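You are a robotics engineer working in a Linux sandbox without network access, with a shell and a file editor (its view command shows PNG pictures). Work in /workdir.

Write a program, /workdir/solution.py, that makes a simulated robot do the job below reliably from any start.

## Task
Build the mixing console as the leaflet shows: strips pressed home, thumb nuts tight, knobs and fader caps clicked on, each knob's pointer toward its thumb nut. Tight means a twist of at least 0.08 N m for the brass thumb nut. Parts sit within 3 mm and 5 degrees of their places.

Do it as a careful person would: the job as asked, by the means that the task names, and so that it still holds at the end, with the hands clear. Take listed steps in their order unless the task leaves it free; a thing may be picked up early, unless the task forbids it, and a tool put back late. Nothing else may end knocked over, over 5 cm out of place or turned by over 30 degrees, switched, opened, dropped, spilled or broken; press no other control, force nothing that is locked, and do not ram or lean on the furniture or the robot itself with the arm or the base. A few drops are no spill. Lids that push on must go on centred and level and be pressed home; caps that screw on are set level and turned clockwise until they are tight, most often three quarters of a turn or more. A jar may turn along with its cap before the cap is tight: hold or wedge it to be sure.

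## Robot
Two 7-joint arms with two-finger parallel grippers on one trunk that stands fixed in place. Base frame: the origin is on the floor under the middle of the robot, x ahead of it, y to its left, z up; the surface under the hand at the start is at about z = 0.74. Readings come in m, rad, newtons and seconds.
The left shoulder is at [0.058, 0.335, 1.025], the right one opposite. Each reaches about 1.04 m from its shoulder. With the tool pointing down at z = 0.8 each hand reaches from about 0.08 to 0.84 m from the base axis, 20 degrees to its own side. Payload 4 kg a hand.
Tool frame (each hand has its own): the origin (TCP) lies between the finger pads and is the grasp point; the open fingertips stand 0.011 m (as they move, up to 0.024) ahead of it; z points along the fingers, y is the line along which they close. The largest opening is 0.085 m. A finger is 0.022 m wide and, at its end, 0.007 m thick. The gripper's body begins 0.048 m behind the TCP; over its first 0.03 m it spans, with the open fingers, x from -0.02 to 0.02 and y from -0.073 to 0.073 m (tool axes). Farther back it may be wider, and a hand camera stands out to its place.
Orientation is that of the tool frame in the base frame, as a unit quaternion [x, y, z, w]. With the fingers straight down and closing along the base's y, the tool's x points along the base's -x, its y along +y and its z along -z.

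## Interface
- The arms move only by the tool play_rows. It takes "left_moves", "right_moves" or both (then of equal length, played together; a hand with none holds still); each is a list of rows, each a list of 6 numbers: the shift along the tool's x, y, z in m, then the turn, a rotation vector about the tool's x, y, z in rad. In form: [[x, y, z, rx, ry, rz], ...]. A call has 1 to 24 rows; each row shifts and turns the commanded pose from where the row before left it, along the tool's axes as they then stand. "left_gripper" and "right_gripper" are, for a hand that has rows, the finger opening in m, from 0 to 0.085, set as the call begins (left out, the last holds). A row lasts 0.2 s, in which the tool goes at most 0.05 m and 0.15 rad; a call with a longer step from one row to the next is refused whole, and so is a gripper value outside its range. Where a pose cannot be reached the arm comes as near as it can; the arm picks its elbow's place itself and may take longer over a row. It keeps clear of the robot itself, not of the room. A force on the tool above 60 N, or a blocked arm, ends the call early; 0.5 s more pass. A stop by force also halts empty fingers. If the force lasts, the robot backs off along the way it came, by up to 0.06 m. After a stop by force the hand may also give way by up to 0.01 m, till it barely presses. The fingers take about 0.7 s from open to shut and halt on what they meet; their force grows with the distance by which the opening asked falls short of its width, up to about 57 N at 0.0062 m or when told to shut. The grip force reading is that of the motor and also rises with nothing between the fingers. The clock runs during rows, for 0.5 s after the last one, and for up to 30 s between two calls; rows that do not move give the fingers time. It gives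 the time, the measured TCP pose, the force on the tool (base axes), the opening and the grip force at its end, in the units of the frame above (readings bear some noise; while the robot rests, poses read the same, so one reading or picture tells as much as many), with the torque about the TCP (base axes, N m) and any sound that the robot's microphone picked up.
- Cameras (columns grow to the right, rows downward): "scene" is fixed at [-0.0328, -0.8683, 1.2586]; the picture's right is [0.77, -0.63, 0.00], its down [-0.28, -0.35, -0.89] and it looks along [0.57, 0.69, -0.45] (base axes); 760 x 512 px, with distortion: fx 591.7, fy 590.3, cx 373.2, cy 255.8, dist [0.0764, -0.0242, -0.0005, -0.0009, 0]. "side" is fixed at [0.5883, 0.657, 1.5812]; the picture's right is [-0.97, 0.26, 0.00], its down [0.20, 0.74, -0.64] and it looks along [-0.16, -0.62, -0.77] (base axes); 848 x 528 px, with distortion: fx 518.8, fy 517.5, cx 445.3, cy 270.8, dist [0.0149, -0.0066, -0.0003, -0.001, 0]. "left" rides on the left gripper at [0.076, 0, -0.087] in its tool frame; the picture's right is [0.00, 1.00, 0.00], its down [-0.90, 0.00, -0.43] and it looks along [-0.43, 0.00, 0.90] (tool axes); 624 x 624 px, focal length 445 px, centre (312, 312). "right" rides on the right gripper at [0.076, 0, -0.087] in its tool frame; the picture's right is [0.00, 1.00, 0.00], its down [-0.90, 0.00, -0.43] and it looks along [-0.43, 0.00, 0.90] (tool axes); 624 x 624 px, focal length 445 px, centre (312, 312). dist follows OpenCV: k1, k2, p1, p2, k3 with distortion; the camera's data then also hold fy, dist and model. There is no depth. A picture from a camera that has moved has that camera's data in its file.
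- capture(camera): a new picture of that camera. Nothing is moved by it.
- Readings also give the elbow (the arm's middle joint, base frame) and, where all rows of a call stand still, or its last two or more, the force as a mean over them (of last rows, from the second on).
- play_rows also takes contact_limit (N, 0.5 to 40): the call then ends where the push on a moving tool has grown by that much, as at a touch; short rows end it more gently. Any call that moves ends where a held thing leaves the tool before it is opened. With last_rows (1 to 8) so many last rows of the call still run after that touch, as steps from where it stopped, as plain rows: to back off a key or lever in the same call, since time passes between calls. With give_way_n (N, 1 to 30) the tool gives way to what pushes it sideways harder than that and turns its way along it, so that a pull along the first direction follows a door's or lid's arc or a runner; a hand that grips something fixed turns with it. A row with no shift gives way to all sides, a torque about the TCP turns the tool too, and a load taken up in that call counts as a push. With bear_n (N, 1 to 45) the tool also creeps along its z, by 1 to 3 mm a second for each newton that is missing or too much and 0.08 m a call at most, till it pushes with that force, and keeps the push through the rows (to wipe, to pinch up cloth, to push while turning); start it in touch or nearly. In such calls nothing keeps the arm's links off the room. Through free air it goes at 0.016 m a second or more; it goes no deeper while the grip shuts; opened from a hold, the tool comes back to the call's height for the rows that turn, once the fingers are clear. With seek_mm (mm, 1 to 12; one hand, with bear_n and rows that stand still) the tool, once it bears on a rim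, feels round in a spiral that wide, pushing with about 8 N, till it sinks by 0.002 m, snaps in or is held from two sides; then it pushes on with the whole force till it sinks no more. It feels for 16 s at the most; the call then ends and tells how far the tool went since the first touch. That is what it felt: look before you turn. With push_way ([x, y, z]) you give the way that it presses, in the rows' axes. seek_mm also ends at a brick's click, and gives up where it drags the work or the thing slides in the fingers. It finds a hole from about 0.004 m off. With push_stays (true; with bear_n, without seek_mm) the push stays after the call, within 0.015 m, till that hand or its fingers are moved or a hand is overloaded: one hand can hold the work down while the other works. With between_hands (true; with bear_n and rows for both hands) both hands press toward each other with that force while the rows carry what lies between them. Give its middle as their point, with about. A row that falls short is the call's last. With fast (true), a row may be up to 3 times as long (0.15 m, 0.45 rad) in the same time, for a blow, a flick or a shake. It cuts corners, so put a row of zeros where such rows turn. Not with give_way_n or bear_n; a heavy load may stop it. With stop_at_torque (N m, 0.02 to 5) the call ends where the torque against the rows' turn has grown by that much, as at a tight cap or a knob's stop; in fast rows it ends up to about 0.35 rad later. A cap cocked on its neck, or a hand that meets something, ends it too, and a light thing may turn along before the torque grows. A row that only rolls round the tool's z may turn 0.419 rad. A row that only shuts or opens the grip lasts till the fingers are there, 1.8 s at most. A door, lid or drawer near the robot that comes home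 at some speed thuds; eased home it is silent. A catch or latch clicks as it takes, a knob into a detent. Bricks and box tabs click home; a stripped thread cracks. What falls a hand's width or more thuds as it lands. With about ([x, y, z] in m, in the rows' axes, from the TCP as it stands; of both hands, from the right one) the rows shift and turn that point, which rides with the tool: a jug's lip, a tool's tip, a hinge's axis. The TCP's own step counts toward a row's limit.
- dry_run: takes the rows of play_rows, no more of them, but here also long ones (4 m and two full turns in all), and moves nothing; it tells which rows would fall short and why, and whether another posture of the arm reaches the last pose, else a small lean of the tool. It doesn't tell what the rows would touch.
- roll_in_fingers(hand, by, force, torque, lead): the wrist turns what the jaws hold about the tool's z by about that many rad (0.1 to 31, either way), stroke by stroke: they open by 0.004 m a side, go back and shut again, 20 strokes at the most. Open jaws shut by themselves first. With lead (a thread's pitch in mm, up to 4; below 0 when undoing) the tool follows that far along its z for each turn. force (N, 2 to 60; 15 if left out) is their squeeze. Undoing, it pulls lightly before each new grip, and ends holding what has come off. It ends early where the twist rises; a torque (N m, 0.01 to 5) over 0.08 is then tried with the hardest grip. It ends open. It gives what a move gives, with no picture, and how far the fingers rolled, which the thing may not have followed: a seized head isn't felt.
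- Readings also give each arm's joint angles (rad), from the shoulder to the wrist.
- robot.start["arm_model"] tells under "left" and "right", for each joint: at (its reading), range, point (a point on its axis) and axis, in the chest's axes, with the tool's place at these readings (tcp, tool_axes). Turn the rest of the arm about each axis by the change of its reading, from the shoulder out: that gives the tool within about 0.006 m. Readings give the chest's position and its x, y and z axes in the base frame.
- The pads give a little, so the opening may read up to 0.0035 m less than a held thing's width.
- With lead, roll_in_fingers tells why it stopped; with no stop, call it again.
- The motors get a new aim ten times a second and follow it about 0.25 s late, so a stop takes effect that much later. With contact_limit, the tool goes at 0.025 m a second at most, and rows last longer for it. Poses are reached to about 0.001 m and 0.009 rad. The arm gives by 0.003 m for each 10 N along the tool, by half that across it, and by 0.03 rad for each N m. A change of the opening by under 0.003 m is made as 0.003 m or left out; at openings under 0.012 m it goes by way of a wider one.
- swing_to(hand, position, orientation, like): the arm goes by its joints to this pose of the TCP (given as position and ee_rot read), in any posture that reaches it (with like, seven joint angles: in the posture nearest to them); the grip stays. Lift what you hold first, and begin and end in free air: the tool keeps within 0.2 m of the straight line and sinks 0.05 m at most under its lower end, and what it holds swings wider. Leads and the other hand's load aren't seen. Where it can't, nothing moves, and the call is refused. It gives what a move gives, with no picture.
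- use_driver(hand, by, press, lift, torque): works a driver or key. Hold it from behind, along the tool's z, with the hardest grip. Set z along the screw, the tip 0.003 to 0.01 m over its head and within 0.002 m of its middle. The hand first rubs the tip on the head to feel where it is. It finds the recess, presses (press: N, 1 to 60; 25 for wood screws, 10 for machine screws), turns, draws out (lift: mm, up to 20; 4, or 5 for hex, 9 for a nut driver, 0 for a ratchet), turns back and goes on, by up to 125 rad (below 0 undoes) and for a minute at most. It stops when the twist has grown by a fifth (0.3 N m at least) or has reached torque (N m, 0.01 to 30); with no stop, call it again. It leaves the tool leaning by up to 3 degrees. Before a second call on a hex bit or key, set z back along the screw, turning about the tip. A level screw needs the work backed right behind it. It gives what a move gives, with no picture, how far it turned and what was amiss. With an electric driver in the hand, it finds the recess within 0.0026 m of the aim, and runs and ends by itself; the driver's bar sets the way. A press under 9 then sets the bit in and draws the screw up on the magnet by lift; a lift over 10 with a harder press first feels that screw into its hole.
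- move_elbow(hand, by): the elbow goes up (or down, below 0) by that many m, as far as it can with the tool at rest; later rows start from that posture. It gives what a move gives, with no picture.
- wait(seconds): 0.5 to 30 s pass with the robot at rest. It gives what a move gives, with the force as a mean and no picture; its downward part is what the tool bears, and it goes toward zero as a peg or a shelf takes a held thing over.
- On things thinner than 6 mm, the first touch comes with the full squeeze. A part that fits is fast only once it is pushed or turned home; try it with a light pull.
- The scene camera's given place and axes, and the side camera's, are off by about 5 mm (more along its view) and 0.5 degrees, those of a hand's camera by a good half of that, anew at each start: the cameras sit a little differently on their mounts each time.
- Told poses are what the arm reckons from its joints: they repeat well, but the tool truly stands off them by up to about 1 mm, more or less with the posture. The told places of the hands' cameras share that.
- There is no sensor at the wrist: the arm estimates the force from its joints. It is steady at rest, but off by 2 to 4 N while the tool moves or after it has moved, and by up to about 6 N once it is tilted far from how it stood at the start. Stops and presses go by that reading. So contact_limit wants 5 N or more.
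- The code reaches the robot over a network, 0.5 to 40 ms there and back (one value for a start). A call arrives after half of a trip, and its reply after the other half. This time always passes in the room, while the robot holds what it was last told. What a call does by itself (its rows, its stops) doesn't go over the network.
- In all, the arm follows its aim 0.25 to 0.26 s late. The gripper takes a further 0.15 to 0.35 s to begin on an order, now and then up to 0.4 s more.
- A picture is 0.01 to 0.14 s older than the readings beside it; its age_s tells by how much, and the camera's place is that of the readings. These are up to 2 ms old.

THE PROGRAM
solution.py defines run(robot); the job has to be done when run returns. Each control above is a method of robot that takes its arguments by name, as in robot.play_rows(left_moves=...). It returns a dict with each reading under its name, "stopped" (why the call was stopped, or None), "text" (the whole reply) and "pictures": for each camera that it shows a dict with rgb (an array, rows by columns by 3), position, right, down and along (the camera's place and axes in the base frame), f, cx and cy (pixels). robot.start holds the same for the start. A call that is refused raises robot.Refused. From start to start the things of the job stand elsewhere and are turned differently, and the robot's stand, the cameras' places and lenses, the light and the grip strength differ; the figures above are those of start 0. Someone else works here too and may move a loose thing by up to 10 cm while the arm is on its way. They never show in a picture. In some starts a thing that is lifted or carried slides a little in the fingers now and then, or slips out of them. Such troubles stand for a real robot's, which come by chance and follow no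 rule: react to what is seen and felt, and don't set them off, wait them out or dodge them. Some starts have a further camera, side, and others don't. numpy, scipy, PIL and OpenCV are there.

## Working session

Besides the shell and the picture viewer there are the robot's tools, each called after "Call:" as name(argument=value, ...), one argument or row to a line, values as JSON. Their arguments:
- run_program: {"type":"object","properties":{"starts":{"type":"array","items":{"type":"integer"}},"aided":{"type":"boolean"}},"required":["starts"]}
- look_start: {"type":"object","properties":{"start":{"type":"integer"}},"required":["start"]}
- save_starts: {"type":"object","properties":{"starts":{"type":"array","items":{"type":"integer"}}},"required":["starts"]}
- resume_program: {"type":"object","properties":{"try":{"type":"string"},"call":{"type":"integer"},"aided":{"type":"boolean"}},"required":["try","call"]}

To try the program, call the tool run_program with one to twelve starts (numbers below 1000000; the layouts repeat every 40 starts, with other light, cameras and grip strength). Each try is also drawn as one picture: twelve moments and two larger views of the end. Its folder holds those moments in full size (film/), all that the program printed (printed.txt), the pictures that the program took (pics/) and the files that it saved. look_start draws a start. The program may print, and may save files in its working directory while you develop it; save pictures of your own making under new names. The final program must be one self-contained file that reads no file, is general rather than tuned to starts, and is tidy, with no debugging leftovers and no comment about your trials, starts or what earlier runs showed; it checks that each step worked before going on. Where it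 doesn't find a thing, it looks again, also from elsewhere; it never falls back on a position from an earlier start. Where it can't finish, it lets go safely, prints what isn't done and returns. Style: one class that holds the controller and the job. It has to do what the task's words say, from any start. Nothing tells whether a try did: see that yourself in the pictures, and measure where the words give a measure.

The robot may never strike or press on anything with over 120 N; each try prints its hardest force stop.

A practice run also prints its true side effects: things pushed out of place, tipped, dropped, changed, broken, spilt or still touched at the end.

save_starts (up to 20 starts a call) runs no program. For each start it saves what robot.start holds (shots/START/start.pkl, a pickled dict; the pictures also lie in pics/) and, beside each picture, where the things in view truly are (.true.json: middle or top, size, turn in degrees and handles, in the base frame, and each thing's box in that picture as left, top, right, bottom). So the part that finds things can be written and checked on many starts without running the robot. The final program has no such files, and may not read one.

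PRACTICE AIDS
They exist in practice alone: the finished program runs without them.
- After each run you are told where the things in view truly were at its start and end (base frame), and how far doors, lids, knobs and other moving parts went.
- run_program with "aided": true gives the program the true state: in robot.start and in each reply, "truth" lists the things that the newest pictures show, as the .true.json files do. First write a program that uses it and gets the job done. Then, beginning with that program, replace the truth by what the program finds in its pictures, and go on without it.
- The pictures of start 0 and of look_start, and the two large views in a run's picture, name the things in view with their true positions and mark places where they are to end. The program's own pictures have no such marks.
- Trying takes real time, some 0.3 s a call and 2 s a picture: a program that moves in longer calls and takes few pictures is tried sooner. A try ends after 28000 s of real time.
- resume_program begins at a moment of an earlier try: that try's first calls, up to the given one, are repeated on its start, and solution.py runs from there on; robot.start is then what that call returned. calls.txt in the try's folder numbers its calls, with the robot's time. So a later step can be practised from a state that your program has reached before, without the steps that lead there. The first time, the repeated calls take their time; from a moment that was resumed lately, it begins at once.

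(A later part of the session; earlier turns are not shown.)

```bash
cd /workdir; cat src/a_shapes.py; cat src/b_vision.py
```

```text
"""Builds the mixing console: strips, thumb nuts, large knobs, small knobs, fader caps.

Every thing is a small set of boxes and cylinders.  These shapes serve to find the things in
the hand cameras' pictures, to measure their poses from their edges, and to keep the hands clear.
"""
from functools import lru_cache, reduce
from itertools import combinations, islice, product
from types import SimpleNamespace

import cv2
import numpy as np
from scipy.ndimage import maximum_filter1d
from scipy.spatial.transform import Rotation

MM = 0.001
TABLE_Z = 0.74
UP = np.array([0.0, 0.0, 1.0])
HANDS = ("left", "right")

TABLE, RED, YELLOW, GREEN, BLUE, GREY, WOOD, DARK, BLACK, WHITE, BRASS, STEEL, MIRROR, PAPER, HAND = range(15)
COLOURS = {RED: "red", YELLOW: "yellow", GREEN: "green", BLUE: "blue"}
# Brightness, red/green and blue/green of each paint, as logarithms relative to the table top.
TONES = np.array([
    [0.0, 0.0, 0.0], [-0.7, 0.9, 0.15], [-0.2, 0.0, -0.7], [-0.7, -0.68, -0.17], [-0.7, -0.5, 0.7],
    [-0.1, -0.12, 0.27], [-0.7, 0.2, 0.05], [-1.0, -0.12, 0.27], [-1.7, -0.1, 0.25],
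    [0.1, -0.12, 0.25], [-0.3, 0.15, -0.75], [-0.3, -0.1, 0.22], [-0.4, -0.05, 0.1],
    [0.1, -0.12, 0.25], [-1.7, -0.1, 0.25]])

# The console's frame: x across the bays, y toward the studs.  A strip's frame has the same axes.
BAY_X = {RED: -90.0, YELLOW: -48.0, GREEN: -6.0, BLUE: 36.0}
STRIP_Y, STRIP_Z, TAB_Y = 9.25, 10.0, -23.0
PLATE_TOP = 43.2
DECK_Z = TABLE_Z + (STRIP_Z + PLATE_TOP) * MM
STRIP_LIE = np.radians(84)
STEPS = ("strip", "nut", "large knob", "small knob", "cap")
# Per small part: its place along the strip, the height of its underside there, its width, its height.
PARTS = {
    "nut": SimpleNamespace(y=76.0, z=43.3, width=20.4, height=15.0),
    "large knob": SimpleNamespace(y=41.2, z=45.0, width=22.0, height=17.8),
    "small knob": SimpleNamespace(y=9.0, z=45.0, width=16.0, height=17.8),
    "cap": SimpleNamespace(y=-67.0, z=44.5, width=14.0, height=15.8),
}
LEAFLET_WIDTH, LEAFLET_LEAN = 0.42, 0.44


def rotation(vector):
    return cv2.Rodrigues(np.array(vector, float))[0]


def rotation_vector(matrix):
    return Rotation.from_matrix(matrix).as_rotvec()


def yawed(angle):
    return rotation(UP * angle)


def unit(vector):
    return vector / np.maximum(np.linalg.norm(vector, axis=-1, keepdims=True), 1e-12)


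def wrapped(angle):
    return (angle + np.pi) % (2 * np.pi) - np.pi


def pose(axes=np.eye(3), origin=(0.0, 0.0, 0.0)):
    matrix = np.eye(4)
    matrix[:3, :3], matrix[:3, 3] = axes, origin
    return matrix


def shifted(frame, shift):
    return pose(frame[:3, :3], frame[:3, 3] + shift)


def inverse(frame):
    return pose(frame[:3, :3].T, -frame[:3, :3].T @ frame[:3, 3])


def apply(frame, points):
    return points @ frame[:3, :3].T + frame[:3, 3]


def box(x, y, z, paint, is_round=False):
    """A solid from its ranges in mm: centre, half sizes, whether it is round about z, paint."""
    ranges = np.array([x, y, z], float) * MM
    return [*ranges.mean(1), *np.ptp(ranges, axis=1) / 2, is_round, paint]


def around(middle, size):
    return middle - size / 2, middle + size / 2


def disc(x, y, diameter, z, paint):
    return box(around(x, diameter), around(y, diameter), z, paint, True)


def console_solids():
    solids = [box((-112, 112), (-101, 101.7), (0, 49.9), DARK), box((58.1, 112), (-81.1, 99.7), (50, 53), GREY),
              box((-126, -112), (-104, 104.5), (0, 57), WOOD), box((112, 126), (-104, 104.5), (0, 57), WOOD)]
    for y in (40.3, 76.4):
        solids += [box((62, 108), around(y, 29.8), (53, 55.1), BLACK), box((64.7, 105.2), around(y, 24.4), (55.1, 55.3), WHITE)]
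    for colour, x in BAY_X.items():
        solids += [box(around(x, 35.1), (-71.75, 59.75), (49.9, 50), BLACK),
                   box(around(x, 36.3), (-98.9, -84.55), (50, 50.5), colour),
                   disc(x, STRIP_Y + PARTS["nut"].y, 5.8, (50, 63), STEEL)]
    return solids


def strip_solids(colour):
    solids = [box(around(0, 33), (-79.4, 48.6), (0, 40.4), MIRROR),
              box(around(0, 41.1), (-90, 90), (40.4, PLATE_TOP), GREY),
              box((-20.65, -15.45), (-90.15, 60.2), (PLATE_TOP, PLATE_TOP + 0.2), colour),
              box((15.45, 20.65), (-90.15, 60.2), (PLATE_TOP, PLATE_TOP + 0.2), colour),
              box(around(0, 6.4), around(TAB_Y, 23), (PLATE_TOP, 64.7), colour),
              box(around(0, 2.3), (-85, -41), (PLATE_TOP, PLATE_TOP + 0.2), BLACK),
              box(around(0, 7.8), around(PARTS["cap"].y, 13.9), (PLATE_TOP, 44.6), BLACK),
              box(around(0, 3), around(PARTS["cap"].y, 8), (44.6, 53), MIRROR)]
    return solids + [disc(0, PARTS[kind].y, 6, (PLATE_TOP, 55), MIRROR) for kind in ("large knob", "small knob")]


def part_solids(kind, colour):
    width, top = PARTS[kind].width, PARTS[kind].height
    if kind == "nut":
        return [disc(0, 0, width, (2.6, top - 0.3), BRASS), disc(0, 0, 14, (0, 2.6), BRASS),
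                disc(0, 0, 6.2, (-0.05, top), BLACK)]
    mark = BLACK if colour == YELLOW else WHITE
    if kind == "cap":
        return [box(around(0, width), around(0, 23.8), (0, top), colour),
                box(around(0, 12.4), around(0, 2), (top, top + 0.2), mark),
                box(around(0, 3.6), around(0, 8.6), (-0.05, 0), BLACK)]
    return [disc(0, 0, width, (0, top - 1.2), colour), disc(0, 0, width - 0.8, (top - 1.2, top), colour),
            box(around(0, 2), (0.8, width / 2 - 0.6), (top, top + 0.4), mark), disc(0, 0, 6.2, (-0.05, 0), BLACK)]


def leaflet_solids():
    """The board, and in steps the stand behind it."""
    return [box(around(0, LEAFLET_WIDTH / MM), (38 * step, 38 * step + 38), (18 * step, 297 - 32 * step), PAPER)
            for step in range(6)]


def tip_reach(opening):
    """How far the fingertips stand ahead of the tool's origin."""
    return (np.sqrt(57.15 ** 2 - (opening / MM / 2 - 5.8) ** 2) - 32.8) * MM


def hand_solids(opening):
    tip, inner = tip_reach(opening) / MM, opening / MM / 2
    solids = [box((-20, 20), around(0, max(132, 2 * inner + 62)), (-78, -48), HAND),
              disc(0, 0, 92, (-150, -68), HAND), disc(0, 0, 100, (-310, -150), HAND),
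              disc(0, 0, 160, (-235, -165), HAND), box((30, 98), (-23, 23), (-125, -87), HAND)]
    for low, high, thick, half in ((0, 6, 8.5, 11), (6, 20, 12.5, 11), (20, 37, 17, 13.5),
                                   (37, 48, 31, 13.5), (48, tip + 48, 33, 19.5)):
        solids += [box((-half, half), (side * inner, side * (inner + thick)), (tip - high, tip - low), HAND)
                   for side in (-1, 1)]
    return solids


def outline_samples(solids, spacing):
    """Points on the solids' rims and edges, with the edges' directions."""
    points, tangents = [], []
    for solid in solids:
        centre, half = solid[:3], solid[3:6]
        levels = (-1, 1) if half[2] > 0.75 * MM else (1,)
        if solid[6]:
            angles = np.linspace(0, 2 * np.pi, max(12, int(2 * np.pi * half[0] / spacing)), endpoint=False)
            cos, sin, one = np.cos(angles), np.sin(angles), np.ones_like(angles)
            points += [centre + half * np.c_[cos, sin, level * one] for level in levels]
            tangents += [np.c_[-sin, cos, 0 * one]] * len(levels)
            continue
        for axis in range(3 if len(levels) == 2 else 2):
            count = max(1, int(2 * half[axis] / spacing))
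            run = np.outer((np.arange(count) + 0.5) * 2 / count - 1, np.eye(3)[axis])
            for signs in product((-1, 1), (-1, 1) if axis == 2 else levels):
                points.append(centre + half * (run + np.insert(signs, axis, 0)))
                tangents.append(np.tile(np.eye(3)[axis], (count, 1)))
    return np.vstack(points), np.vstack(tangents)


def surface_samples(solids):
    """Points all over the solids' surfaces, closer together on thin solids."""
    points = []
    for solid in solids:
        half = solid[3:6]
        spacing = np.clip(np.sort(half)[1] * 0.6, 5 * MM, 18 * MM)
        grid = np.array(list(product(*(np.linspace(-1, 1, int(np.ceil(2 * h / spacing)) + 1) for h in half))))
        grid = grid[np.abs(grid).max(1) > 0.999]
        if solid[6]:
            grid[:, :2] = unit(grid[:, :2]) * np.abs(grid[:, :2]).max(1, keepdims=True)
        points.append(solid[:3] + half * grid)
    return np.vstack(points)


@lru_cache(maxsize=None)
def shape(kind, variant=None):
    """The shape of a kind of thing; the variant is its colour, or a hand's opening."""
    builders = {"console": console_solids, "leaflet": leaflet_solids,
                "strip": lambda: strip_solids(variant), "hand": lambda: hand_solids(variant)}
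    solids = np.array(builders[kind]() if kind in builders else part_solids(kind, variant), float)
    low, high = (solids[:, :3] - solids[:, 3:6]).min(0), (solids[:, :3] + solids[:, 3:6]).max(0)
    edges, tangents = outline_samples(solids, np.clip(np.max(high - low) / 65, 0.8 * MM, 5 * MM))
    return SimpleNamespace(solids=solids, centre=(low + high) / 2, half=(high - low) / 2, edges=edges,
                           tangents=tangents, corners=np.array(list(product(*zip(low, high)))),
                           surface=surface_samples(solids[solids[:, 5] > 0.5 * MM]))


def seat_of(kind, bay):
    """Where a part of this bay belongs, in the console's frame."""
    y, z = (0, 0) if kind == "strip" else (PARTS[kind].y, PARTS[kind].z)
    return pose(origin=np.array([BAY_X[bay], STRIP_Y + y, STRIP_Z + z]) * MM)


def make_thing(kind, colour, frame):
    return SimpleNamespace(kind=kind, colour=colour, frame=frame, shape=shape(kind, colour), sure=True, doubt=0.0)


def moved(thing, frame):
    return SimpleNamespace(**{**vars(thing), "frame": frame})


def hue(kind, colour):
    """The colour by which a kind of part shows in the pictures."""
    return YELLOW if kind == "nut" else colour


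def middle(thing):
    return apply(thing.frame, thing.shape.centre)


def turned(thing, turn, pivot, shift=0):
    """A thing after a turn (a rotation vector) about a point, and a shift."""
    return moved(thing, pose(rotation(turn), pivot - rotation(turn) @ pivot + shift) @ thing.frame)


def handle(thing):
    """The point that the fingers go for: a strip's tab, or a small part's middle."""
    return apply(thing.frame, np.array([0, TAB_Y, 54]) * MM) if thing.kind == "strip" else middle(thing)


def undersides(kind):
    """The directions in a part's frame that may point down when it rests, the upright one first."""
    if kind == "strip":
        return [rotation([0, lie, 0]) @ -UP for lie in (0, STRIP_LIE, -STRIP_LIE)]
    return [-UP, *np.eye(3)[0 if kind == "cap" else 1:]]


def lying_on(underside):
    """The least turn that makes a direction point down."""
    return rotation(unit(np.cross(UP, underside) + [1e-9, 0, 0]) * np.arccos(np.clip(-underside[2], -1, 1)))


def is_upright(thing):
    return thing.frame[2, 2] > 0.98


def clearance(thing):
    """How high a thing's lowest point is over the table."""
    return apply(thing.frame, thing.shape.surface)[:, 2].min() - TABLE_Z


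def resting(kind, colour, axes, place, level=TABLE_Z):
    """A thing with these axes that rests on a level surface with its middle over the place."""
    form = shape(kind, colour)
    origin = np.r_[place[:2] - axes[:2] @ form.centre, level - np.min(form.surface @ axes[2])]
    return make_thing(kind, colour, pose(axes, origin))


def ray_lengths(origin, rays, centres, halves, rounds):
    """How far each ray goes until it enters each solid; infinite where it misses."""
    offset = origin - centres
    slope = 1 / np.where(np.abs(rays) < 1e-9, 1e-9, rays)[:, None]
    mid, span = -offset * slope, halves * np.abs(slope)
    enter, leave = (mid - span).max(2), (mid + span).min(2)
    if np.any(rounds):
        flat, off = rays[:, :2], offset[rounds, :2]
        square = np.maximum((flat ** 2).sum(1, keepdims=True), 1e-12)
        closest = -(flat @ off.T) / square
        chord = closest ** 2 - ((off ** 2).sum(1) - halves[rounds, 0] ** 2) / square
        root = np.sqrt(np.abs(chord)) * np.sign(chord)
        enter[:, rounds] = np.maximum(enter[:, rounds], closest - root)
        leave[:, rounds] = np.minimum(leave[:, rounds], closest + root)
    return np.where((enter <= leave) & (enter > 0), enter, np.inf)


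def cast(eye, rays, things):
    """For each ray: its length to the first hit, the paint there, and which thing it is (-1: table)."""
    length = np.where(rays[:, 2] < -1e-3, (TABLE_Z - 0.5 * MM - eye[2]) / np.minimum(rays[:, 2], -1e-3), 9.0)
    paint, owner = np.full(len(rays), TABLE), np.full(len(rays), -1)
    for index, thing in enumerate(things):
        form, axes = thing.shape, thing.frame[:3, :3]
        origin, local = (eye - thing.frame[:3, 3]) @ axes, rays @ axes
        toward = form.centre - origin
        near = np.flatnonzero(toward @ toward - np.maximum(local @ toward, 0) ** 2 <= form.half @ form.half)
        if len(near):
            solids = form.solids
            lengths = ray_lengths(origin, local[near], solids[:, :3], solids[:, 3:6], solids[:, 6] > 0)
            first, shortest = lengths.argmin(1), lengths.min(1)
            closer = shortest < length[near]
            hit = near[closer]
            length[hit], paint[hit], owner[hit] = shortest[closer], solids[first[closer], 7], index
    return length, paint, owner


def distance_to(points, things, limit=0.03):
    """The least distance of any of the points from the things, or the limit if that is less."""
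    least = limit
    for thing in things:
        form = thing.shape
        local = (points - thing.frame[:3, 3]) @ thing.frame[:3, :3]
        local = local[(np.abs(local - form.centre) < form.half + max(least, 0)).all(1)]
        if len(local):
            solids = form.solids
            offset = np.abs(local[:, None] - solids[:, :3])
            rounds = solids[:, 6] > 0
            offset[:, rounds, 0], offset[:, rounds, 1] = np.hypot(offset[:, rounds, 0], offset[:, rounds, 1]), 0
            gap = offset - solids[:, 3:6]
            least = min(least, np.min(np.linalg.norm(np.maximum(gap, 0), axis=2) + np.minimum(gap.max(2), 0)))
    return least


# Seeing

# Typical tones (red/green, blue/green) of each kind of pixel, in light, sheen and shade.
SWATCHES = ((TABLE, 0.0, 0.0), (TABLE, 0.08, -0.14), (GREY, -0.12, 0.27), (WOOD, 0.22, 0.07),
            (RED, 0.9, 0.13), (RED, 0.52, 0.17), (YELLOW, 0.0, -0.55), (YELLOW, 0.15, -0.7),
            (GREEN, -0.6, -0.12), (GREEN, -0.42, 0.03), (BLUE, -0.5, 0.7), (BLUE, -0.36, 0.55))


def tones_of(rgb):
    logs = np.log(rgb + 10.0)
    return np.stack([logs.mean(-1), logs[..., 0] - logs[..., 1], logs[..., 2] - logs[..., 1]], -1)


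def told_camera(picture):
    left, _, right = np.linalg.svd(np.array([picture["right"], picture["down"], picture["along"]]).T)
    return pose(left @ right, picture["position"])


def table_tone(pictures):
    """The table top's tone in one camera: that of most of the bright, warm pixels in its middle."""
    tones = np.vstack([tones_of(p["rgb"][150:375:3, ::3].astype(np.float32)).reshape(-1, 3) for p in pictures])
    tones = tones[(tones[:, 2] < -0.15) & (tones[:, 0] > np.median(tones[:, 0]) - 0.15)]
    return np.median(tones, axis=0)


def make_view(picture, mount, tone, hand):
    """A picture with its camera's pose, each pixel's tone and sort, and the hand that shows in it."""
    rgb = picture["rgb"].astype(np.float32)
    smooth = tones_of(cv2.GaussianBlur(rgb, (0, 0), 0.7)) - tone
    swatches = np.array(SWATCHES)
    nearest = ((smooth[..., None, 1:] - swatches[:, 1:]) ** 2).sum(-1).argmin(-1)
    sorts = swatches[nearest, 0].astype(np.uint8)
    sorts[np.isin(sorts, (TABLE, GREY)) & (smooth[..., 0] < -0.75)] = DARK
    return SimpleNamespace(rgb=rgb, tones=smooth, sorts=sorts, frame=told_camera(picture) @ mount, hand=hand,
                           focal=picture["f"], centre=np.array([picture["cx"], picture["cy"]]) - 0.5,
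                           size=np.array(rgb.shape[1::-1]))


def project(view, points):
    local = (points - view.frame[:3, 3]) @ view.frame[:3, :3]
    return local[..., :2] / np.maximum(local[..., 2:], 1e-3) * view.focal + view.centre


def rays_through(view, pixels):
    flat = (pixels - view.centre) / view.focal
    return unit(np.concatenate([flat, np.ones_like(flat[..., :1])], -1)) @ view.frame[:3, :3].T


def on_level(view, pixels, height):
    rays, eye = rays_through(view, pixels), view.frame[:3, 3]
    return eye + rays * (height - eye[2]) / np.minimum(rays[..., 2:], -1e-3)


def inside(view, pixels, margin=0):
    return ((pixels >= margin) & (pixels <= view.size - 1 - margin)).all(-1)


def sample(image, pixels):
    pixels = pixels.astype(np.float32)
    return cv2.remap(image, pixels[..., 0], pixels[..., 1], cv2.INTER_LINEAR, borderMode=cv2.BORDER_REPLICATE)


def visible_share(view, thing, others):
    """The share of a thing that is in the picture and not behind other things or the fingers."""
    eye, points = view.frame[:3, 3], apply(thing.frame, thing.shape.surface[::3])
    length = cast(eye, unit(points - eye), [view.hand, *others])[0]
    return np.mean(inside(view, project(view, points), 2) & (length > np.linalg.norm(points - eye, axis=1) - 2 * MM))


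def contour(thing, eye):
    """A thing's edge points and their directions, with the sides of its cylinders as the eye sees them."""
    form, local_eye = thing.shape, apply(inverse(thing.frame), eye)
    points, tangents = [form.edges], [form.tangents]
    for solid in form.solids[(form.solids[:, 6] > 0) & (form.solids[:, 5] > 3 * MM)]:
        toward = local_eye[:2] - solid[:2]
        spread = np.arccos(min(1.0, solid[3] / np.linalg.norm(toward)))
        run = np.outer(np.linspace(-0.8, 0.8, 8) * solid[5], UP)
        for angle in np.arctan2(toward[1], toward[0]) + np.array([-spread, spread]):
            points.append(solid[:3] + solid[3] * np.array([np.cos(angle), np.sin(angle), 0]) + run)
            tangents.append(np.tile(UP, (len(run), 1)))
    return apply(thing.frame, np.vstack(points)), np.vstack(tangents) @ thing.frame[:3, :3].T


def find_edges(view, group, others, reach):
    """Looks across each visible edge of some things for the change of paint that belongs there."""
    eye = view.frame[:3, 3]
    points, tangents = (np.vstack(a) for a in zip(*(contour(thing, eye) for thing in group)))
    pixels = project(view, points)
    along = unit(project(view, points + 0.1 * MM * tangents) - pixels)
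    keep = inside(view, pixels, reach + 3)
    points, pixels, along = points[keep], pixels[keep], along[keep]
    across = along[:, ::-1] * [1, -1]
    scene = [*group, view.hand, *others]
    probes = pixels + np.array([0.0, -1.0, 1.0, -4.0, 4.0])[:, None, None] * across
    length, paint, _ = (a.reshape(5, -1) for a in cast(eye, rays_through(view, probes.reshape(-1, 2)), scene))
    expected = (TONES[paint[2]] - TONES[paint[1]]) * [0.4, 1, 1]
    keep = ((length[0] > np.linalg.norm(points - eye, axis=1) - 0.7 * MM) & (paint != HAND).all(0)
            & ~np.isin(paint[1:3], (WOOD, MIRROR)).any(0) & (np.linalg.norm(expected, axis=1) > 0.19))
    points, pixels, along, across, expected = (a[keep] for a in (points, pixels, along, across, expected))
    if len(points) == 0:
        return SimpleNamespace(points=points, across=across, found=pixels, good=keep[keep])
    steps = np.arange(-reach - 1, reach + 1.01, 0.5)
    line = pixels[:, None] + steps[:, None] * across[:, None]
    rgb = sum(sample(view.rgb, line + side * along[:, None]) for side in (-1, 0, 1)) / 3
    tones = tones_of(rgb) * [0.4, 1, 1]
    change = tones[:, 4:] - tones[:, :-4]
    wanted = np.einsum("nsk,nk->ns", change, unit(expected))
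    agreement = np.clip(wanted / (np.linalg.norm(change, axis=2) + 0.02), 0, 1)
    sharpness = np.linalg.norm(rgb[:, 3:-1] - rgb[:, 1:-3], axis=2)
    steps, rows = steps[2:-2], np.arange(len(points))
    response = np.sqrt(np.maximum(wanted, 0) * sharpness) * agreement * np.exp(-0.5 * (steps / reach) ** 2)
    best = response.argmax(1)
    window = np.abs(steps - steps[best, None]) <= 1.5
    weight = np.maximum(sharpness - 0.5 * np.max(sharpness * window, axis=1, keepdims=True), 0) * window + 1e-9 * window
    offset = (weight * steps).sum(1) / weight.sum(1)
    good = (wanted[rows, best] > np.maximum(0.04, 0.1 * np.linalg.norm(expected, axis=1))) & (np.abs(offset) < reach - 0.4)
    return SimpleNamespace(points=points, across=across, found=pixels + offset[:, None] * across, good=good)


def fit_edges(views, group, others, slack, reaches=(10, 5, 3), axes=np.eye(3), mount_slack=(0,) * 6):
    """Moves a group of things as one until their edges lie on those in the views.

    The slack tells how far it may be off: three shifts and three turns along the given axes.
    With mount_slack the views' common camera mount is corrected too.  The result holds the first
    thing's frame, that correction, and the number and share of the edge points that agree.
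    """
    pivot = middle(group[0])
    stiffness = np.diag(1 / (np.r_[slack, mount_slack] + 1e-7) ** 2)
    state = np.zeros(12)

    def placed():
        turn = rotation(axes @ state[3:6])
        motion = pose(turn, pivot + axes @ state[:3] - turn @ pivot)
        mount = pose(rotation(state[9:]), state[6:9])
        return motion, mount, [moved(view, view.frame @ mount) for view in views]

    for reach in reaches:
        motion, mount, cameras = placed()
        edges = [find_edges(view, [moved(t, motion @ t.frame) for t in group], others, reach) for view in cameras]
        anchors = [apply(inverse(motion), e.points[e.good]) for e in edges]
        for scale in (reach / 2, reach / 4, reach / 6, reach / 6):
            motion, mount, cameras = placed()
            rows, errors = [], []
            for view, edge, anchor in zip(cameras, edges, anchors):
                points, across, turn = apply(motion, anchor), edge.across[edge.good], view.frame[:3, :3]
                local = (points - view.frame[:3, 3]) @ turn
                pull = np.c_[across, -(across * local[:, :2]).sum(1) / local[:, 2]] * view.focal / local[:, 2:]
                push = pull @ turn.T
                rows.append(np.c_[push @ axes, np.cross(points - pivot, push) @ axes, -pull, -np.cross(local, pull)])
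                errors.append(((edge.found[edge.good] - project(view, points)) * across).sum(1))
            rows, errors = np.vstack(rows), np.concatenate(errors)
            weighted = rows.T * (0.5 / (1 + (errors / scale) ** 2))
            normal = weighted @ rows + stiffness
            state += np.linalg.solve(normal, weighted @ errors - stiffness @ state)
    motion, mount, _ = placed()
    count = int(np.sum(np.abs(errors) < 1.2))
    return SimpleNamespace(frame=motion @ group[0].frame, mount=mount, count=count, shift=state[:6],
                           share=count / max(1, sum(len(e.points) for e in edges)),
                           doubt=np.sqrt(np.diag(np.linalg.inv(normal)))[:6])
```

```bash
cd /workdir; cat src/c_find.py
```

```text
# How strongly a pixel of each sort (table, own colour, other colour, grey, wood, dark) speaks for a paint.
EVIDENCE = {GREY: (-1.5, -1, -2, 1.5, -1, 0.4), MIRROR: (-0.3, -1, -2, 1.2, -1, 0.5), STEEL: (-0.5, -1, -1, 1, -1, 0),
            WOOD: (-1, -2, -2, -1, 2, 0), DARK: (-2, -1, -1, -0.3, -0.5, 1), BLACK: (-1, -0.3, -0.3, 0.3, -0.3, 1),
            WHITE: (0, -1, -1, 0.5, -1, -1), **{colour: (-2, 5, -3, -1, -1, -0.7) for colour in COLOURS}}


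@lru_cache(maxsize=None)
def evidence_table():
    table = np.zeros((HAND + 1, DARK + 1))
    for paint, (plain, own, other, *rest) in EVIDENCE.items():
        table[paint] = [plain, *(own if colour == paint else other for colour in COLOURS), *rest]
    return table


def patch(view, points, count):
    """About so many pixels, in a grid that covers the points as the view shows them."""
    pixels = project(view, points)
    low, high = np.clip(pixels.min(0), 0, view.size - 1), np.clip(pixels.max(0), 0, view.size - 1)
    step = max(0.7, np.sqrt(np.prod(high - low) / count))
    grid = np.meshgrid(*(np.arange(a, b + 0.01, step) for a, b in zip(low, high)))
    return np.stack(grid, -1), step


def scorer(view, points, others, count=2500):
    """A function that tells how well a thing near the points explains the view, in square centimetres."""
    pixels, step = patch(view, points, count)
    eye, pixels = view.frame[:3, 3], pixels.reshape(-1, 2)
    rays, sorts = rays_through(view, pixels), view.sorts[tuple(np.round(pixels).astype(int).T[::-1])]
    free_length, behind, _ = cast(eye, rays, [view.hand, *others])
    table = evidence_table()

    def score(thing):
        length, paint, owner = cast(eye, rays, [thing])
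        shown = (owner == 0) & (length < free_length) & (behind != PAPER)
        gain = table[paint[shown], sorts[shown]] - np.maximum(table[behind[shown], sorts[shown]], 0)
        return float(gain @ (length[shown] * step / view.focal * 100) ** 2)
    return score


def cube(centre, half):
    return centre + np.array(list(product((-1, 1), repeat=3))) * half


def blobs(mask):
    """The patches in a mask: their outlines, areas, centres, and the middles of their thickest parts."""
    mask = cv2.morphologyEx(mask.astype(np.uint8), cv2.MORPH_CLOSE, np.ones((3, 3), np.uint8))
    found = []
    for outline in cv2.findContours(mask, cv2.RETR_EXTERNAL, cv2.CHAIN_APPROX_SIMPLE)[0]:
        if cv2.contourArea(outline) < 25:
            continue
        moments = cv2.moments(cv2.convexHull(outline))
        left, top, width, height = cv2.boundingRect(outline)
        depth = cv2.distanceTransform(np.pad(mask[top:top + height, left:left + width], 1), cv2.DIST_L2, 3)
        found.append(SimpleNamespace(
            outline=outline[:, 0].astype(float), area=moments["m00"], thickness=2 * depth.max(),
            centre=np.array([moments["m10"], moments["m01"]]) / moments["m00"],
            core=np.argwhere(depth >= 0.75 * depth.max()).mean(0)[::-1] + [left - 1, top - 1]))
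    return found


def scale_at(view, point):
    """The size in m of a pixel at a point."""
    return (point - view.frame[:3, 3]) @ view.frame[:3, 2] / view.focal


def find_console(views):
    """The console, from any two of its coloured bay labels that lie the right way apart."""
    guesses = []
    for view in views:
        labels = [(colour, on_level(view, blob.centre, TABLE_Z + 50.5 * MM), blob.area)
                  for colour in COLOURS for blob in blobs(view.sorts == colour)]
        labels = [(colour, place) for colour, place, area in labels if 250e-6 < area * scale_at(view, place) ** 2 < 800e-6]
        for (first, a), (second, b) in combinations(labels, 2):
            if first != second and abs(np.linalg.norm(b - a) - (BAY_X[second] - BAY_X[first]) * MM) < 5 * MM:
                axes = yawed(np.arctan2(b[1] - a[1], b[0] - a[0]))
                label = np.array([(BAY_X[first] + BAY_X[second]) / 2, -91.7, 50.5]) * MM
                guess = make_thing("console", None, pose(axes, (a + b) / 2 - axes @ label))
                guesses.append((scorer(view, apply(guess.frame, guess.shape.corners), [])(guess), guess))
    score, console = max(guesses, key=lambda guess: guess[0], default=(0, None))
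    return console if score > 100 else None


def find_leaflet(views, others):
    """The leaflet, from the line along which its white board stands on the table."""
    cell, half = 4 * MM, 170
    plan = np.stack([*np.meshgrid(*[np.arange(-half, half + 1) * cell] * 2), np.full((2 * half + 1,) * 2, TABLE_Z)], -1)
    plan[..., 0] += 0.7
    total, seen = np.zeros(plan.shape[:2], np.float32), np.zeros(plan.shape[:2], np.float32)
    for view in views:
        pixels, eye = project(view, plan), view.frame[:3, 3]
        shown = inside(view, pixels)
        shown[shown] = cast(eye, unit(plan[shown] - eye), [view.hand, *others])[2] < 0
        white = (view.sorts == GREY) & (view.tones[..., 0] > -0.45)
        total += shown * sample(white.astype(np.float32) - (view.sorts == TABLE), pixels)
        seen += shown
    whiteness, best = total / np.maximum(seen, 1), (1.1, None)
    x, y = np.meshgrid(*[np.arange(-65, 66) * cell] * 2)
    for yaw in np.radians(np.arange(-180, 0.1, 1.5)):
        across, back = np.abs(x * np.cos(yaw) + y * np.sin(yaw)), y * np.cos(yaw) - x * np.sin(yaw)
        board = (across < LEAFLET_WIDTH / 2) & (np.abs(back - 0.008) < 0.008)
        front = (across < LEAFLET_WIDTH / 2) & (np.abs(back + 0.008) < 0.008)
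        beside = (np.abs(across - LEAFLET_WIDTH / 2 - 0.02) < 0.02) & (np.abs(back - 0.008) < 0.008)
        pattern = (board / board.sum() - 0.4 * front / front.sum() - 0.6 * beside / beside.sum()).astype(np.float32)
        _, score, _, (column, row) = cv2.minMaxLoc(cv2.filter2D(whiteness, -1, pattern, borderType=cv2.BORDER_CONSTANT))
        if score > best[0]:
            best = score, make_thing("leaflet", None, pose(yawed(yaw) @ rotation([-LEAFLET_LEAN, 0, 0]), plan[row, column]))
    return best[1]


def stray_masks(view, others):
    """For each colour: the pixels that show it although none of the known things accounts for that."""
    grid = np.stack(np.meshgrid(*(np.arange(1.0, size, 3) for size in view.size)), -1)
    paints = cast(view.frame[:3, 3], rays_through(view, grid.reshape(-1, 2)), [view.hand, *others])[1]
    paints = np.kron(paints.reshape(grid.shape[:2]), np.ones((3, 3), int))[:view.size[1], :view.size[0]]
    bridge = int(np.clip(9 * MM / scale_at(view, on_level(view, view.centre, DECK_Z)), 3, 31)) | 1
    masks = {}
    for colour in COLOURS:
        known = np.isin(paints, (colour, PAPER, BRASS if colour == YELLOW else colour))
        known |= (paints == WOOD) & (view.tones[..., 1] < 0.7) & (colour == RED)
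        stray = (view.sorts == colour) & (cv2.dilate(known.astype(np.uint8), np.ones((7, 7), np.uint8)) == 0)
        stray = cv2.morphologyEx(stray.astype(np.uint8), cv2.MORPH_OPEN, np.ones((2, 2), np.uint8))
        stray = cv2.morphologyEx(stray, cv2.MORPH_CLOSE, cv2.getStructuringElement(cv2.MORPH_ELLIPSE, (bridge, bridge)))
        masks[colour] = (stray > 0) & (view.sorts == colour)
    return masks


def level_under(view, pixel, height, console):
    """The level on which a thing lies that shows at a pixel with a point this high: the table or the console."""
    local = apply(inverse(console.frame), on_level(view, pixel, DECK_Z + height))
    return DECK_Z if (np.abs(local - console.shape.centre) < console.shape.half)[:2].all() else TABLE_Z


def triangulate(views, colour, place, others):
    """The point near a place at which all views show the most of a stray colour; None if there is none."""
    span = np.arange(-0.05, 0.051, 2.5 * MM)
    grid = np.stack(np.meshgrid(place[0] + span, place[1] + span, TABLE_Z + 0.065 + 1.2 * span), -1).reshape(len(span), -1, 3)
    votes = 1.0
    for view in views:
        density = cv2.GaussianBlur(stray_masks(view, others)[colour].astype(np.float32), (0, 0), 5 * MM / scale_at(view, place))
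        votes = votes * (0.1 + sample(density, project(view, grid)))
    best = grid.reshape(-1, 3)[votes.argmax()]
    crest = (votes > 0.85 * votes.max()) & (np.linalg.norm(grid - best, axis=-1) < 0.02)
    return grid[crest].mean(0) if votes.max() ** (1 / len(views)) > 0.35 else None


def climb(thing, score, steps):
    """Moves a thing for as long as its score rises, by three shifts and three turns of these sizes at most."""
    best = score(thing)
    moves = np.kron(np.diag(steps)[np.flatnonzero(steps)], [[1], [-1]])
    for share in (1, 0.5, 0.25):
        for _ in range(4):
            before = best
            for move in moves * share:
                other = turned(thing, move[3:], handle(thing), move[:3])
                value = score(other)
                if value > best:
                    best, thing = value, other
            if best == before:
                break
    return thing


def end_for_end(strip):
    return turned(strip, np.pi * strip.frame[:3, 2], handle(strip))


def strip_scorer(views, place, others):
    scores = [scorer(view, cube(place, [0.125, 0.125, 0.05]), others, 3500) for view in views]
    return lambda strip: sum(score(strip) for score in scores)


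def strip_at(colour, axes, pixel, view, level):
    """A strip that rests on a level with its tab at a pixel."""
    strip = resting("strip", colour, axes, np.zeros(2), level)
    return moved(strip, shifted(strip.frame, on_level(view, pixel, handle(strip)[2]) - handle(strip)))


def best_strip(guesses, views, others, steps):
    """The best that some guesses of a strip's pose lead to, either way round, with its score."""
    found = []
    for strip in guesses:
        near = [view for view in views if inside(view, project(view, handle(strip)), -40)]
        score = strip_scorer(near, handle(strip), others)
        strip = climb(strip, score, steps)
        strip = max(strip, climb(end_for_end(strip), score, steps), key=score)
        found.append((score(strip), strip))
    return max(found, key=lambda guess: guess[0], default=(0, None))


def find_strip(views, colour, others):
    """A loose strip, from the patches of its colour that may be its tab; the others begin with the console."""
    guesses = []
    for view in views:
        for blob in blobs(stray_masks(view, others)[colour]):
            level = level_under(view, blob.core, 35 * MM, others[0])
            place = on_level(view, blob.core, level + 35 * MM)
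            near = view.sorts[tuple(np.round(patch(view, cube(place, 0.025), 400)[0]).astype(int).T[::-1])]
            if not 4 * MM < blob.thickness * scale_at(view, place) < 30 * MM or np.isin(near, (GREY, DARK)).mean() < 0.1:
                continue
            score = strip_scorer([view], place, others)
            for underside in undersides("strip"):
                strips = [strip_at(colour, yawed(yaw) @ lying_on(underside), blob.core, view, level)
                          for yaw in np.radians(range(0, 360, 12))]
                guesses.append(max(((score(strip), strip) for strip in strips), key=lambda guess: guess[0]))
    guesses = [strip for _, strip in sorted(guesses, key=lambda guess: -guess[0])[:4]]
    score, strip = best_strip(guesses, views, others, [4 * MM, 4 * MM, 0, 0, 0, 0.05])
    if score < 25:
        return None
    strip.sure = clearance(strip) < MM
    return strip


def inspect_strip(views, colour, place, others):
    """A strip in any pose with its tab near a place, from close views of it; None if there is none."""
    tab = triangulate(views, colour, place, others)
    if tab is None:
        return None
    guesses, score = [], strip_scorer(views, tab, others)
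    for yaw, pitch, lie in product(range(0, 360, 15), (-15, 0, 15), range(-84, 85, 28)):
        strip = make_thing("strip", colour, pose(Rotation.from_euler("ZXY", [yaw, pitch, lie], True).as_matrix()))
        guesses.append(moved(strip, shifted(strip.frame, tab - handle(strip))))
    value, strip = best_strip(sorted(guesses, key=score)[-4:], views, others, [3 * MM] * 3 + [0.08] * 3)
    fit = fit_edges(views, [strip], others, [0.004] * 3 + [0.06] * 3, (12, 8, 5, 3))
    return moved(strip, fit.frame) if value > 25 and fit.share > 0.4 else None


def examine_strip(view, strip, others):
    """A strip near its pose in the map, measured in a close view; None if it does not lie so."""
    fit = fit_edges([view], [strip], others, [0.006, 0.006, 0.001, 0.005, 0.005, 0.08], (16, 9, 5, 3))
    seen, score = moved(strip, fit.frame), strip_scorer([view], handle(strip), others)
    return seen if fit.share > 0.45 and fit.count > 60 and score(seen) > max(score(end_for_end(seen)), 0) else None


def faces(part, eye, rays):
    """For rays toward a small part: whether each hits it, the paint there, and the surface's normal."""
    solids, axes = part.shape.solids, part.frame[:3, :3]
    origin, local = (eye - part.frame[:3, 3]) @ axes, rays @ axes
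    lengths = ray_lengths(origin, local, solids[:, :3], solids[:, 3:6], solids[:, 6] > 0)
    first, length = solids[lengths.argmin(1)], lengths.min(1)
    hit = np.isfinite(length)
    offset = origin + local * np.where(hit, length, 0)[:, None] - first[:, :3]
    normal = np.sign(offset) * (np.abs(offset) > first[:, 3:6] - 1e-6)
    flank = (first[:, 6] > 0) & (normal[:, 2] == 0)
    normal[flank, :2] = offset[flank, :2] / first[flank, 3:4]
    return hit, first[:, 7], normal * hit[:, None]


def view_meter(view, centre, colour, others):
    """A function that tells how badly a small part at about this centre matches one view, from 0 up.

    The part's shading, its marks and each kind of ground are filled with the tones that suit them best.
    The share of the picture's variation that is then left counts, and so does a wrong hue.
    """
    pixels, step = patch(view, cube(centre, [0.016, 0.016, 0.012]), 1700)
    eye, rays = view.frame[:3, 3], rays_through(view, pixels.reshape(-1, 2))
    free_length, behind, _ = cast(eye, rays, [view.hand, *others])
    usable = free_length > np.linalg.norm(centre - eye) - 5 * MM
    if usable.sum() < 300:
        return lambda part: 1.0
    tones = sample(view.tones, pixels).reshape(-1, 3)[usable] * [0.3, 1, 1]
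    coloured = view.sorts[tuple(np.round(pixels.reshape(-1, 2)[usable]).astype(int).T[::-1])] == colour
    grounds = behind[:, None] == np.unique(behind[usable])

    def filled(regions):
        regions = regions.reshape(*pixels.shape[:2], -1).astype(np.float32)
        regions = cv2.GaussianBlur(regions, (0, 0), max(0.4, 1.1 / step)).reshape(len(rays), -1)[usable]
        return regions, np.linalg.solve(regions.T @ regions + 0.05 * np.eye(regions.shape[1]), regions.T @ tones)

    regions, fills = filled(grounds)
    variation = max(np.sum((regions @ fills - tones) ** 2), 1e-6)

    def mismatch(part):
        hit, paint, normal = faces(part, eye, rays)
        regions, fills = filled(np.c_[hit & (paint == WHITE), hit & (paint == BLACK), hit, normal, grounds & ~hit[:, None]])
        fills[:2] *= fills[:2, :1] * [[1], [-1]] > 0
        body = (regions[:, 2] > 0.9) & coloured
        if body.sum() < 0.15 * regions[:, 2].sum() + 5:
            return 1.0
        off_hue = np.abs(tones[body].mean(0) - TONES[part.colour or BRASS])[1] * (0.6 if colour == YELLOW else 0.1)
        return float(np.sum((regions @ fills - tones) ** 2) / variation + off_hue)
    return mismatch


def mismatch_meter(views, centre, colour, others):
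    meters = [view_meter(view, centre, colour, others) for view in views]
    return lambda part: sum(meter(part) for meter in meters) / len(meters)


def spun(part, angle):
    return moved(part, part.frame @ pose(yawed(angle)))


def aim_pointer(views, knob):
    """The knob, turned about its axis to where the views show its pointer."""
    form, turns, ridge = PARTS[knob.kind], np.radians(np.arange(0, 360, 3)), 0
    line = np.array([[side, form.width * share, form.height + 0.3] for side in (0, -2.2, 2.2)
                     for share in np.linspace(0.15, 0.38, 7)]) * MM
    points = np.array([apply(spun(knob, turn).frame, line) for turn in turns])
    contrast = unit(TONES[BLACK if knob.colour == YELLOW else WHITE] - TONES[knob.colour])
    for view in views:
        facing = max(0, unit(view.frame[:3, 3] - middle(knob)) @ knob.frame[:3, 2])
        marked = (sample(view.tones, project(view, points)) @ contrast).reshape(len(turns), 3, -1)
        ridge += facing * np.mean(marked[:, 0] - 0.5 * marked[:, 1:].mean(1) - 0.5 * marked[:, 1:].max(1), axis=1)
    return spun(knob, turns[ridge.argmax()])


def part_guesses(views, colour, kinds, place, level, others, postures=None):
    """For each kind of small part and each of its postures: the pose at a place that suits the views best."""
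    mismatch, guesses = mismatch_meter(views, place, colour, others), []
    adrift = len(views) > 1 and level > TABLE_Z
    for kind in kinds:
        for underside in undersides(kind)[:postures]:
            turns = kind == "cap" or underside[2] == 0
            parts = [resting(kind, None if kind == "nut" else colour, yawed(yaw) @ lying_on(underside), place, level)
                     for yaw in np.radians(range(0, 180, 15) if turns else [0])]
            steps = [MM, MM, MM * adrift, 0.12 * adrift, 0.12 * adrift, 0.12 * turns]
            part = min(parts, key=mismatch)
            for half_turn in range(2 if underside[2] == 0 else 1):
                part = climb(turned(part, np.pi * half_turn * UP, middle(part)), lambda other: -mismatch(other), steps)
                guess = aim_pointer(views, part) if "knob" in kind else part
                guess.doubt = mismatch(guess)
                guesses.append(guess)
    return sorted(guesses, key=lambda guess: guess.doubt)


def part_blobs(view, others):
    """The stray patches of colour that may be whole small parts; the others begin with the console."""
    found, eye = [], view.frame[:3, 3]
    for colour, mask in stray_masks(view, others).items():
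        for blob in blobs(mask):
            blob.colour, blob.level = colour, level_under(view, blob.centre, 9 * MM, others[0])
            blob.place = on_level(view, blob.centre, blob.level + 9 * MM)
            size = scale_at(view, blob.place)
            length, paint, owner = cast(eye, rays_through(view, blob.outline), [view.hand, *others])
            hidden = (length < np.linalg.norm(blob.place - eye) - 0.01) | (paint == BLACK) & (owner == 1)
            if (120e-6 < blob.area * size ** 2 < 1100e-6 and np.ptp(blob.outline, axis=0).max() * size < 45 * MM
                    and inside(view, blob.outline, 2).all() and hidden.mean() < 0.2 and on_table(blob.place)):
                found.append(blob)
    return found


def on_table(place):
    return 0.2 < place[0] < 1.15 and abs(place[1]) < 0.75


def identify(view, blob, kinds, others):
    """The small part that a view shows at a patch; it is sure if it plainly stands on the table."""
    part = part_guesses([view], blob.colour, kinds, blob.place, blob.level, others, 1)[0]
    part.sure = part.doubt < 0.3 and blob.level == TABLE_Z
    part.doubt += range_doubt(view, blob.place)
    return part


def range_doubt(view, place):
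    return 0.5 * np.linalg.norm(place - view.frame[:3, 3])


def inspect_part(views, colour, kinds, place, others):
    """A small part in any pose near a place, from close views of it; None if there is none."""
    centre = triangulate(views, colour, place, others)
    if centre is None:
        return None
    level = TABLE_Z if centre[2] < TABLE_Z + 0.02 else centre[2] - 9 * MM
    part = part_guesses(views, colour, kinds, centre, level, others)[0]
    if part.kind != "cap" and not is_upright(part):
        part = spun(part, np.arctan2(part.frame[2, 0], -part.frame[2, 1]))
    return part if part.doubt < 0.6 else None


def is_gone(view, part, things):
    """Whether a view shows that a loose part is no longer where the map has it."""
    others = [thing for thing in things if thing is not part]
    if not inside(view, project(view, middle(part))) or visible_share(view, part, others) < 0.75:
        return False
    if part.kind == "strip":
        return scorer(view, apply(part.frame, part.shape.corners), others)(part) < 0
    pixels = tuple(np.round(np.clip(project(view, apply(part.frame, part.shape.surface)), 0, view.size - 1)).astype(int).T[::-1])
    glaring = part.kind == "nut" and np.ptp(view.tones[pixels][:, 0]) > 0.8
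    return np.mean(view.sorts[pixels] == (part.colour or YELLOW)) < 0.08 and not glaring


def examine_part(view, part, kinds, others):
    """A small part near its pose in the map, measured in a close view; None if it does not lie so."""
    colour, place = part.colour or YELLOW, middle(part)
    if is_upright(part) and clearance(part) < MM:
        places = [blob.place for blob in part_blobs(view, others) if blob.colour == colour]
        places = [place] + [other for other in places if 2.5 * MM < np.linalg.norm(other - place) < 0.015]
        seen = min((part_guesses([view], colour, kinds, other, TABLE_Z, others)[0] for other in places), key=lambda p: p.doubt)
        if seen.kind != part.kind or not is_upright(seen) or seen.doubt > 0.45:
            return None
        turn = np.arctan2(*(seen.frame[:3, :2].T @ part.frame[:3, 0])[::-1])
        seen = spun(seen, {"nut": turn, "cap": np.pi * (abs(turn) > np.pi / 2)}.get(seen.kind, 0))
    else:
        mismatch = mismatch_meter([view], place, colour, others)
        seen = climb(part, lambda other: -mismatch(other), [MM, MM, 0, 0, 0, 0])
        if mismatch(seen) > 0.7:
            return None
    fit = fit_edges([view], [seen], others, [0.002, 0.002, 0, 0, 0, 0.1 * (seen.kind != "nut")], (5, 3))
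    return moved(part, fit.frame)


def repointed(view, part):
    """A knob turned to where a view shows its pointer, if that is far from where it was taken to be."""
    if "knob" not in part.kind:
        return part
    aimed = aim_pointer([view], part)
    return aimed if aimed.frame[:3, 0] @ part.frame[:3, 0] < np.cos(0.25) else part


def fit_in_hand(view, part, others):
    """Measures a held part, which may have shifted or turned a little between the fingers."""
    axes = view.hand.frame[:3, :3]
    if part.kind == "strip":
        return fit_edges([view], [part], others, [0.002, 0.001, 0.001, 0.01, 0.03, 0.01], (12, 6, 3), axes)
    turn = {"nut": 0, "cap": 0.01}.get(part.kind, 0.08)
    for _ in range(6):
        fit = fit_edges([view], [part], others, [0.002, 0.0005, 0, 0, 0, turn], (10, 5, 3), axes)
        part = moved(part, fit.frame)
        if abs(fit.shift[5]) < 0.035:
            break
    return fit


def fit_seated(view, part, others):
    """Measures a part that should be in its seat."""
    return fit_edges([view], [repointed(view, part)], others, [MM, MM, MM, 0, 0, 0.15 * (part.kind != "nut")], (8, 5, 3, 3))
```

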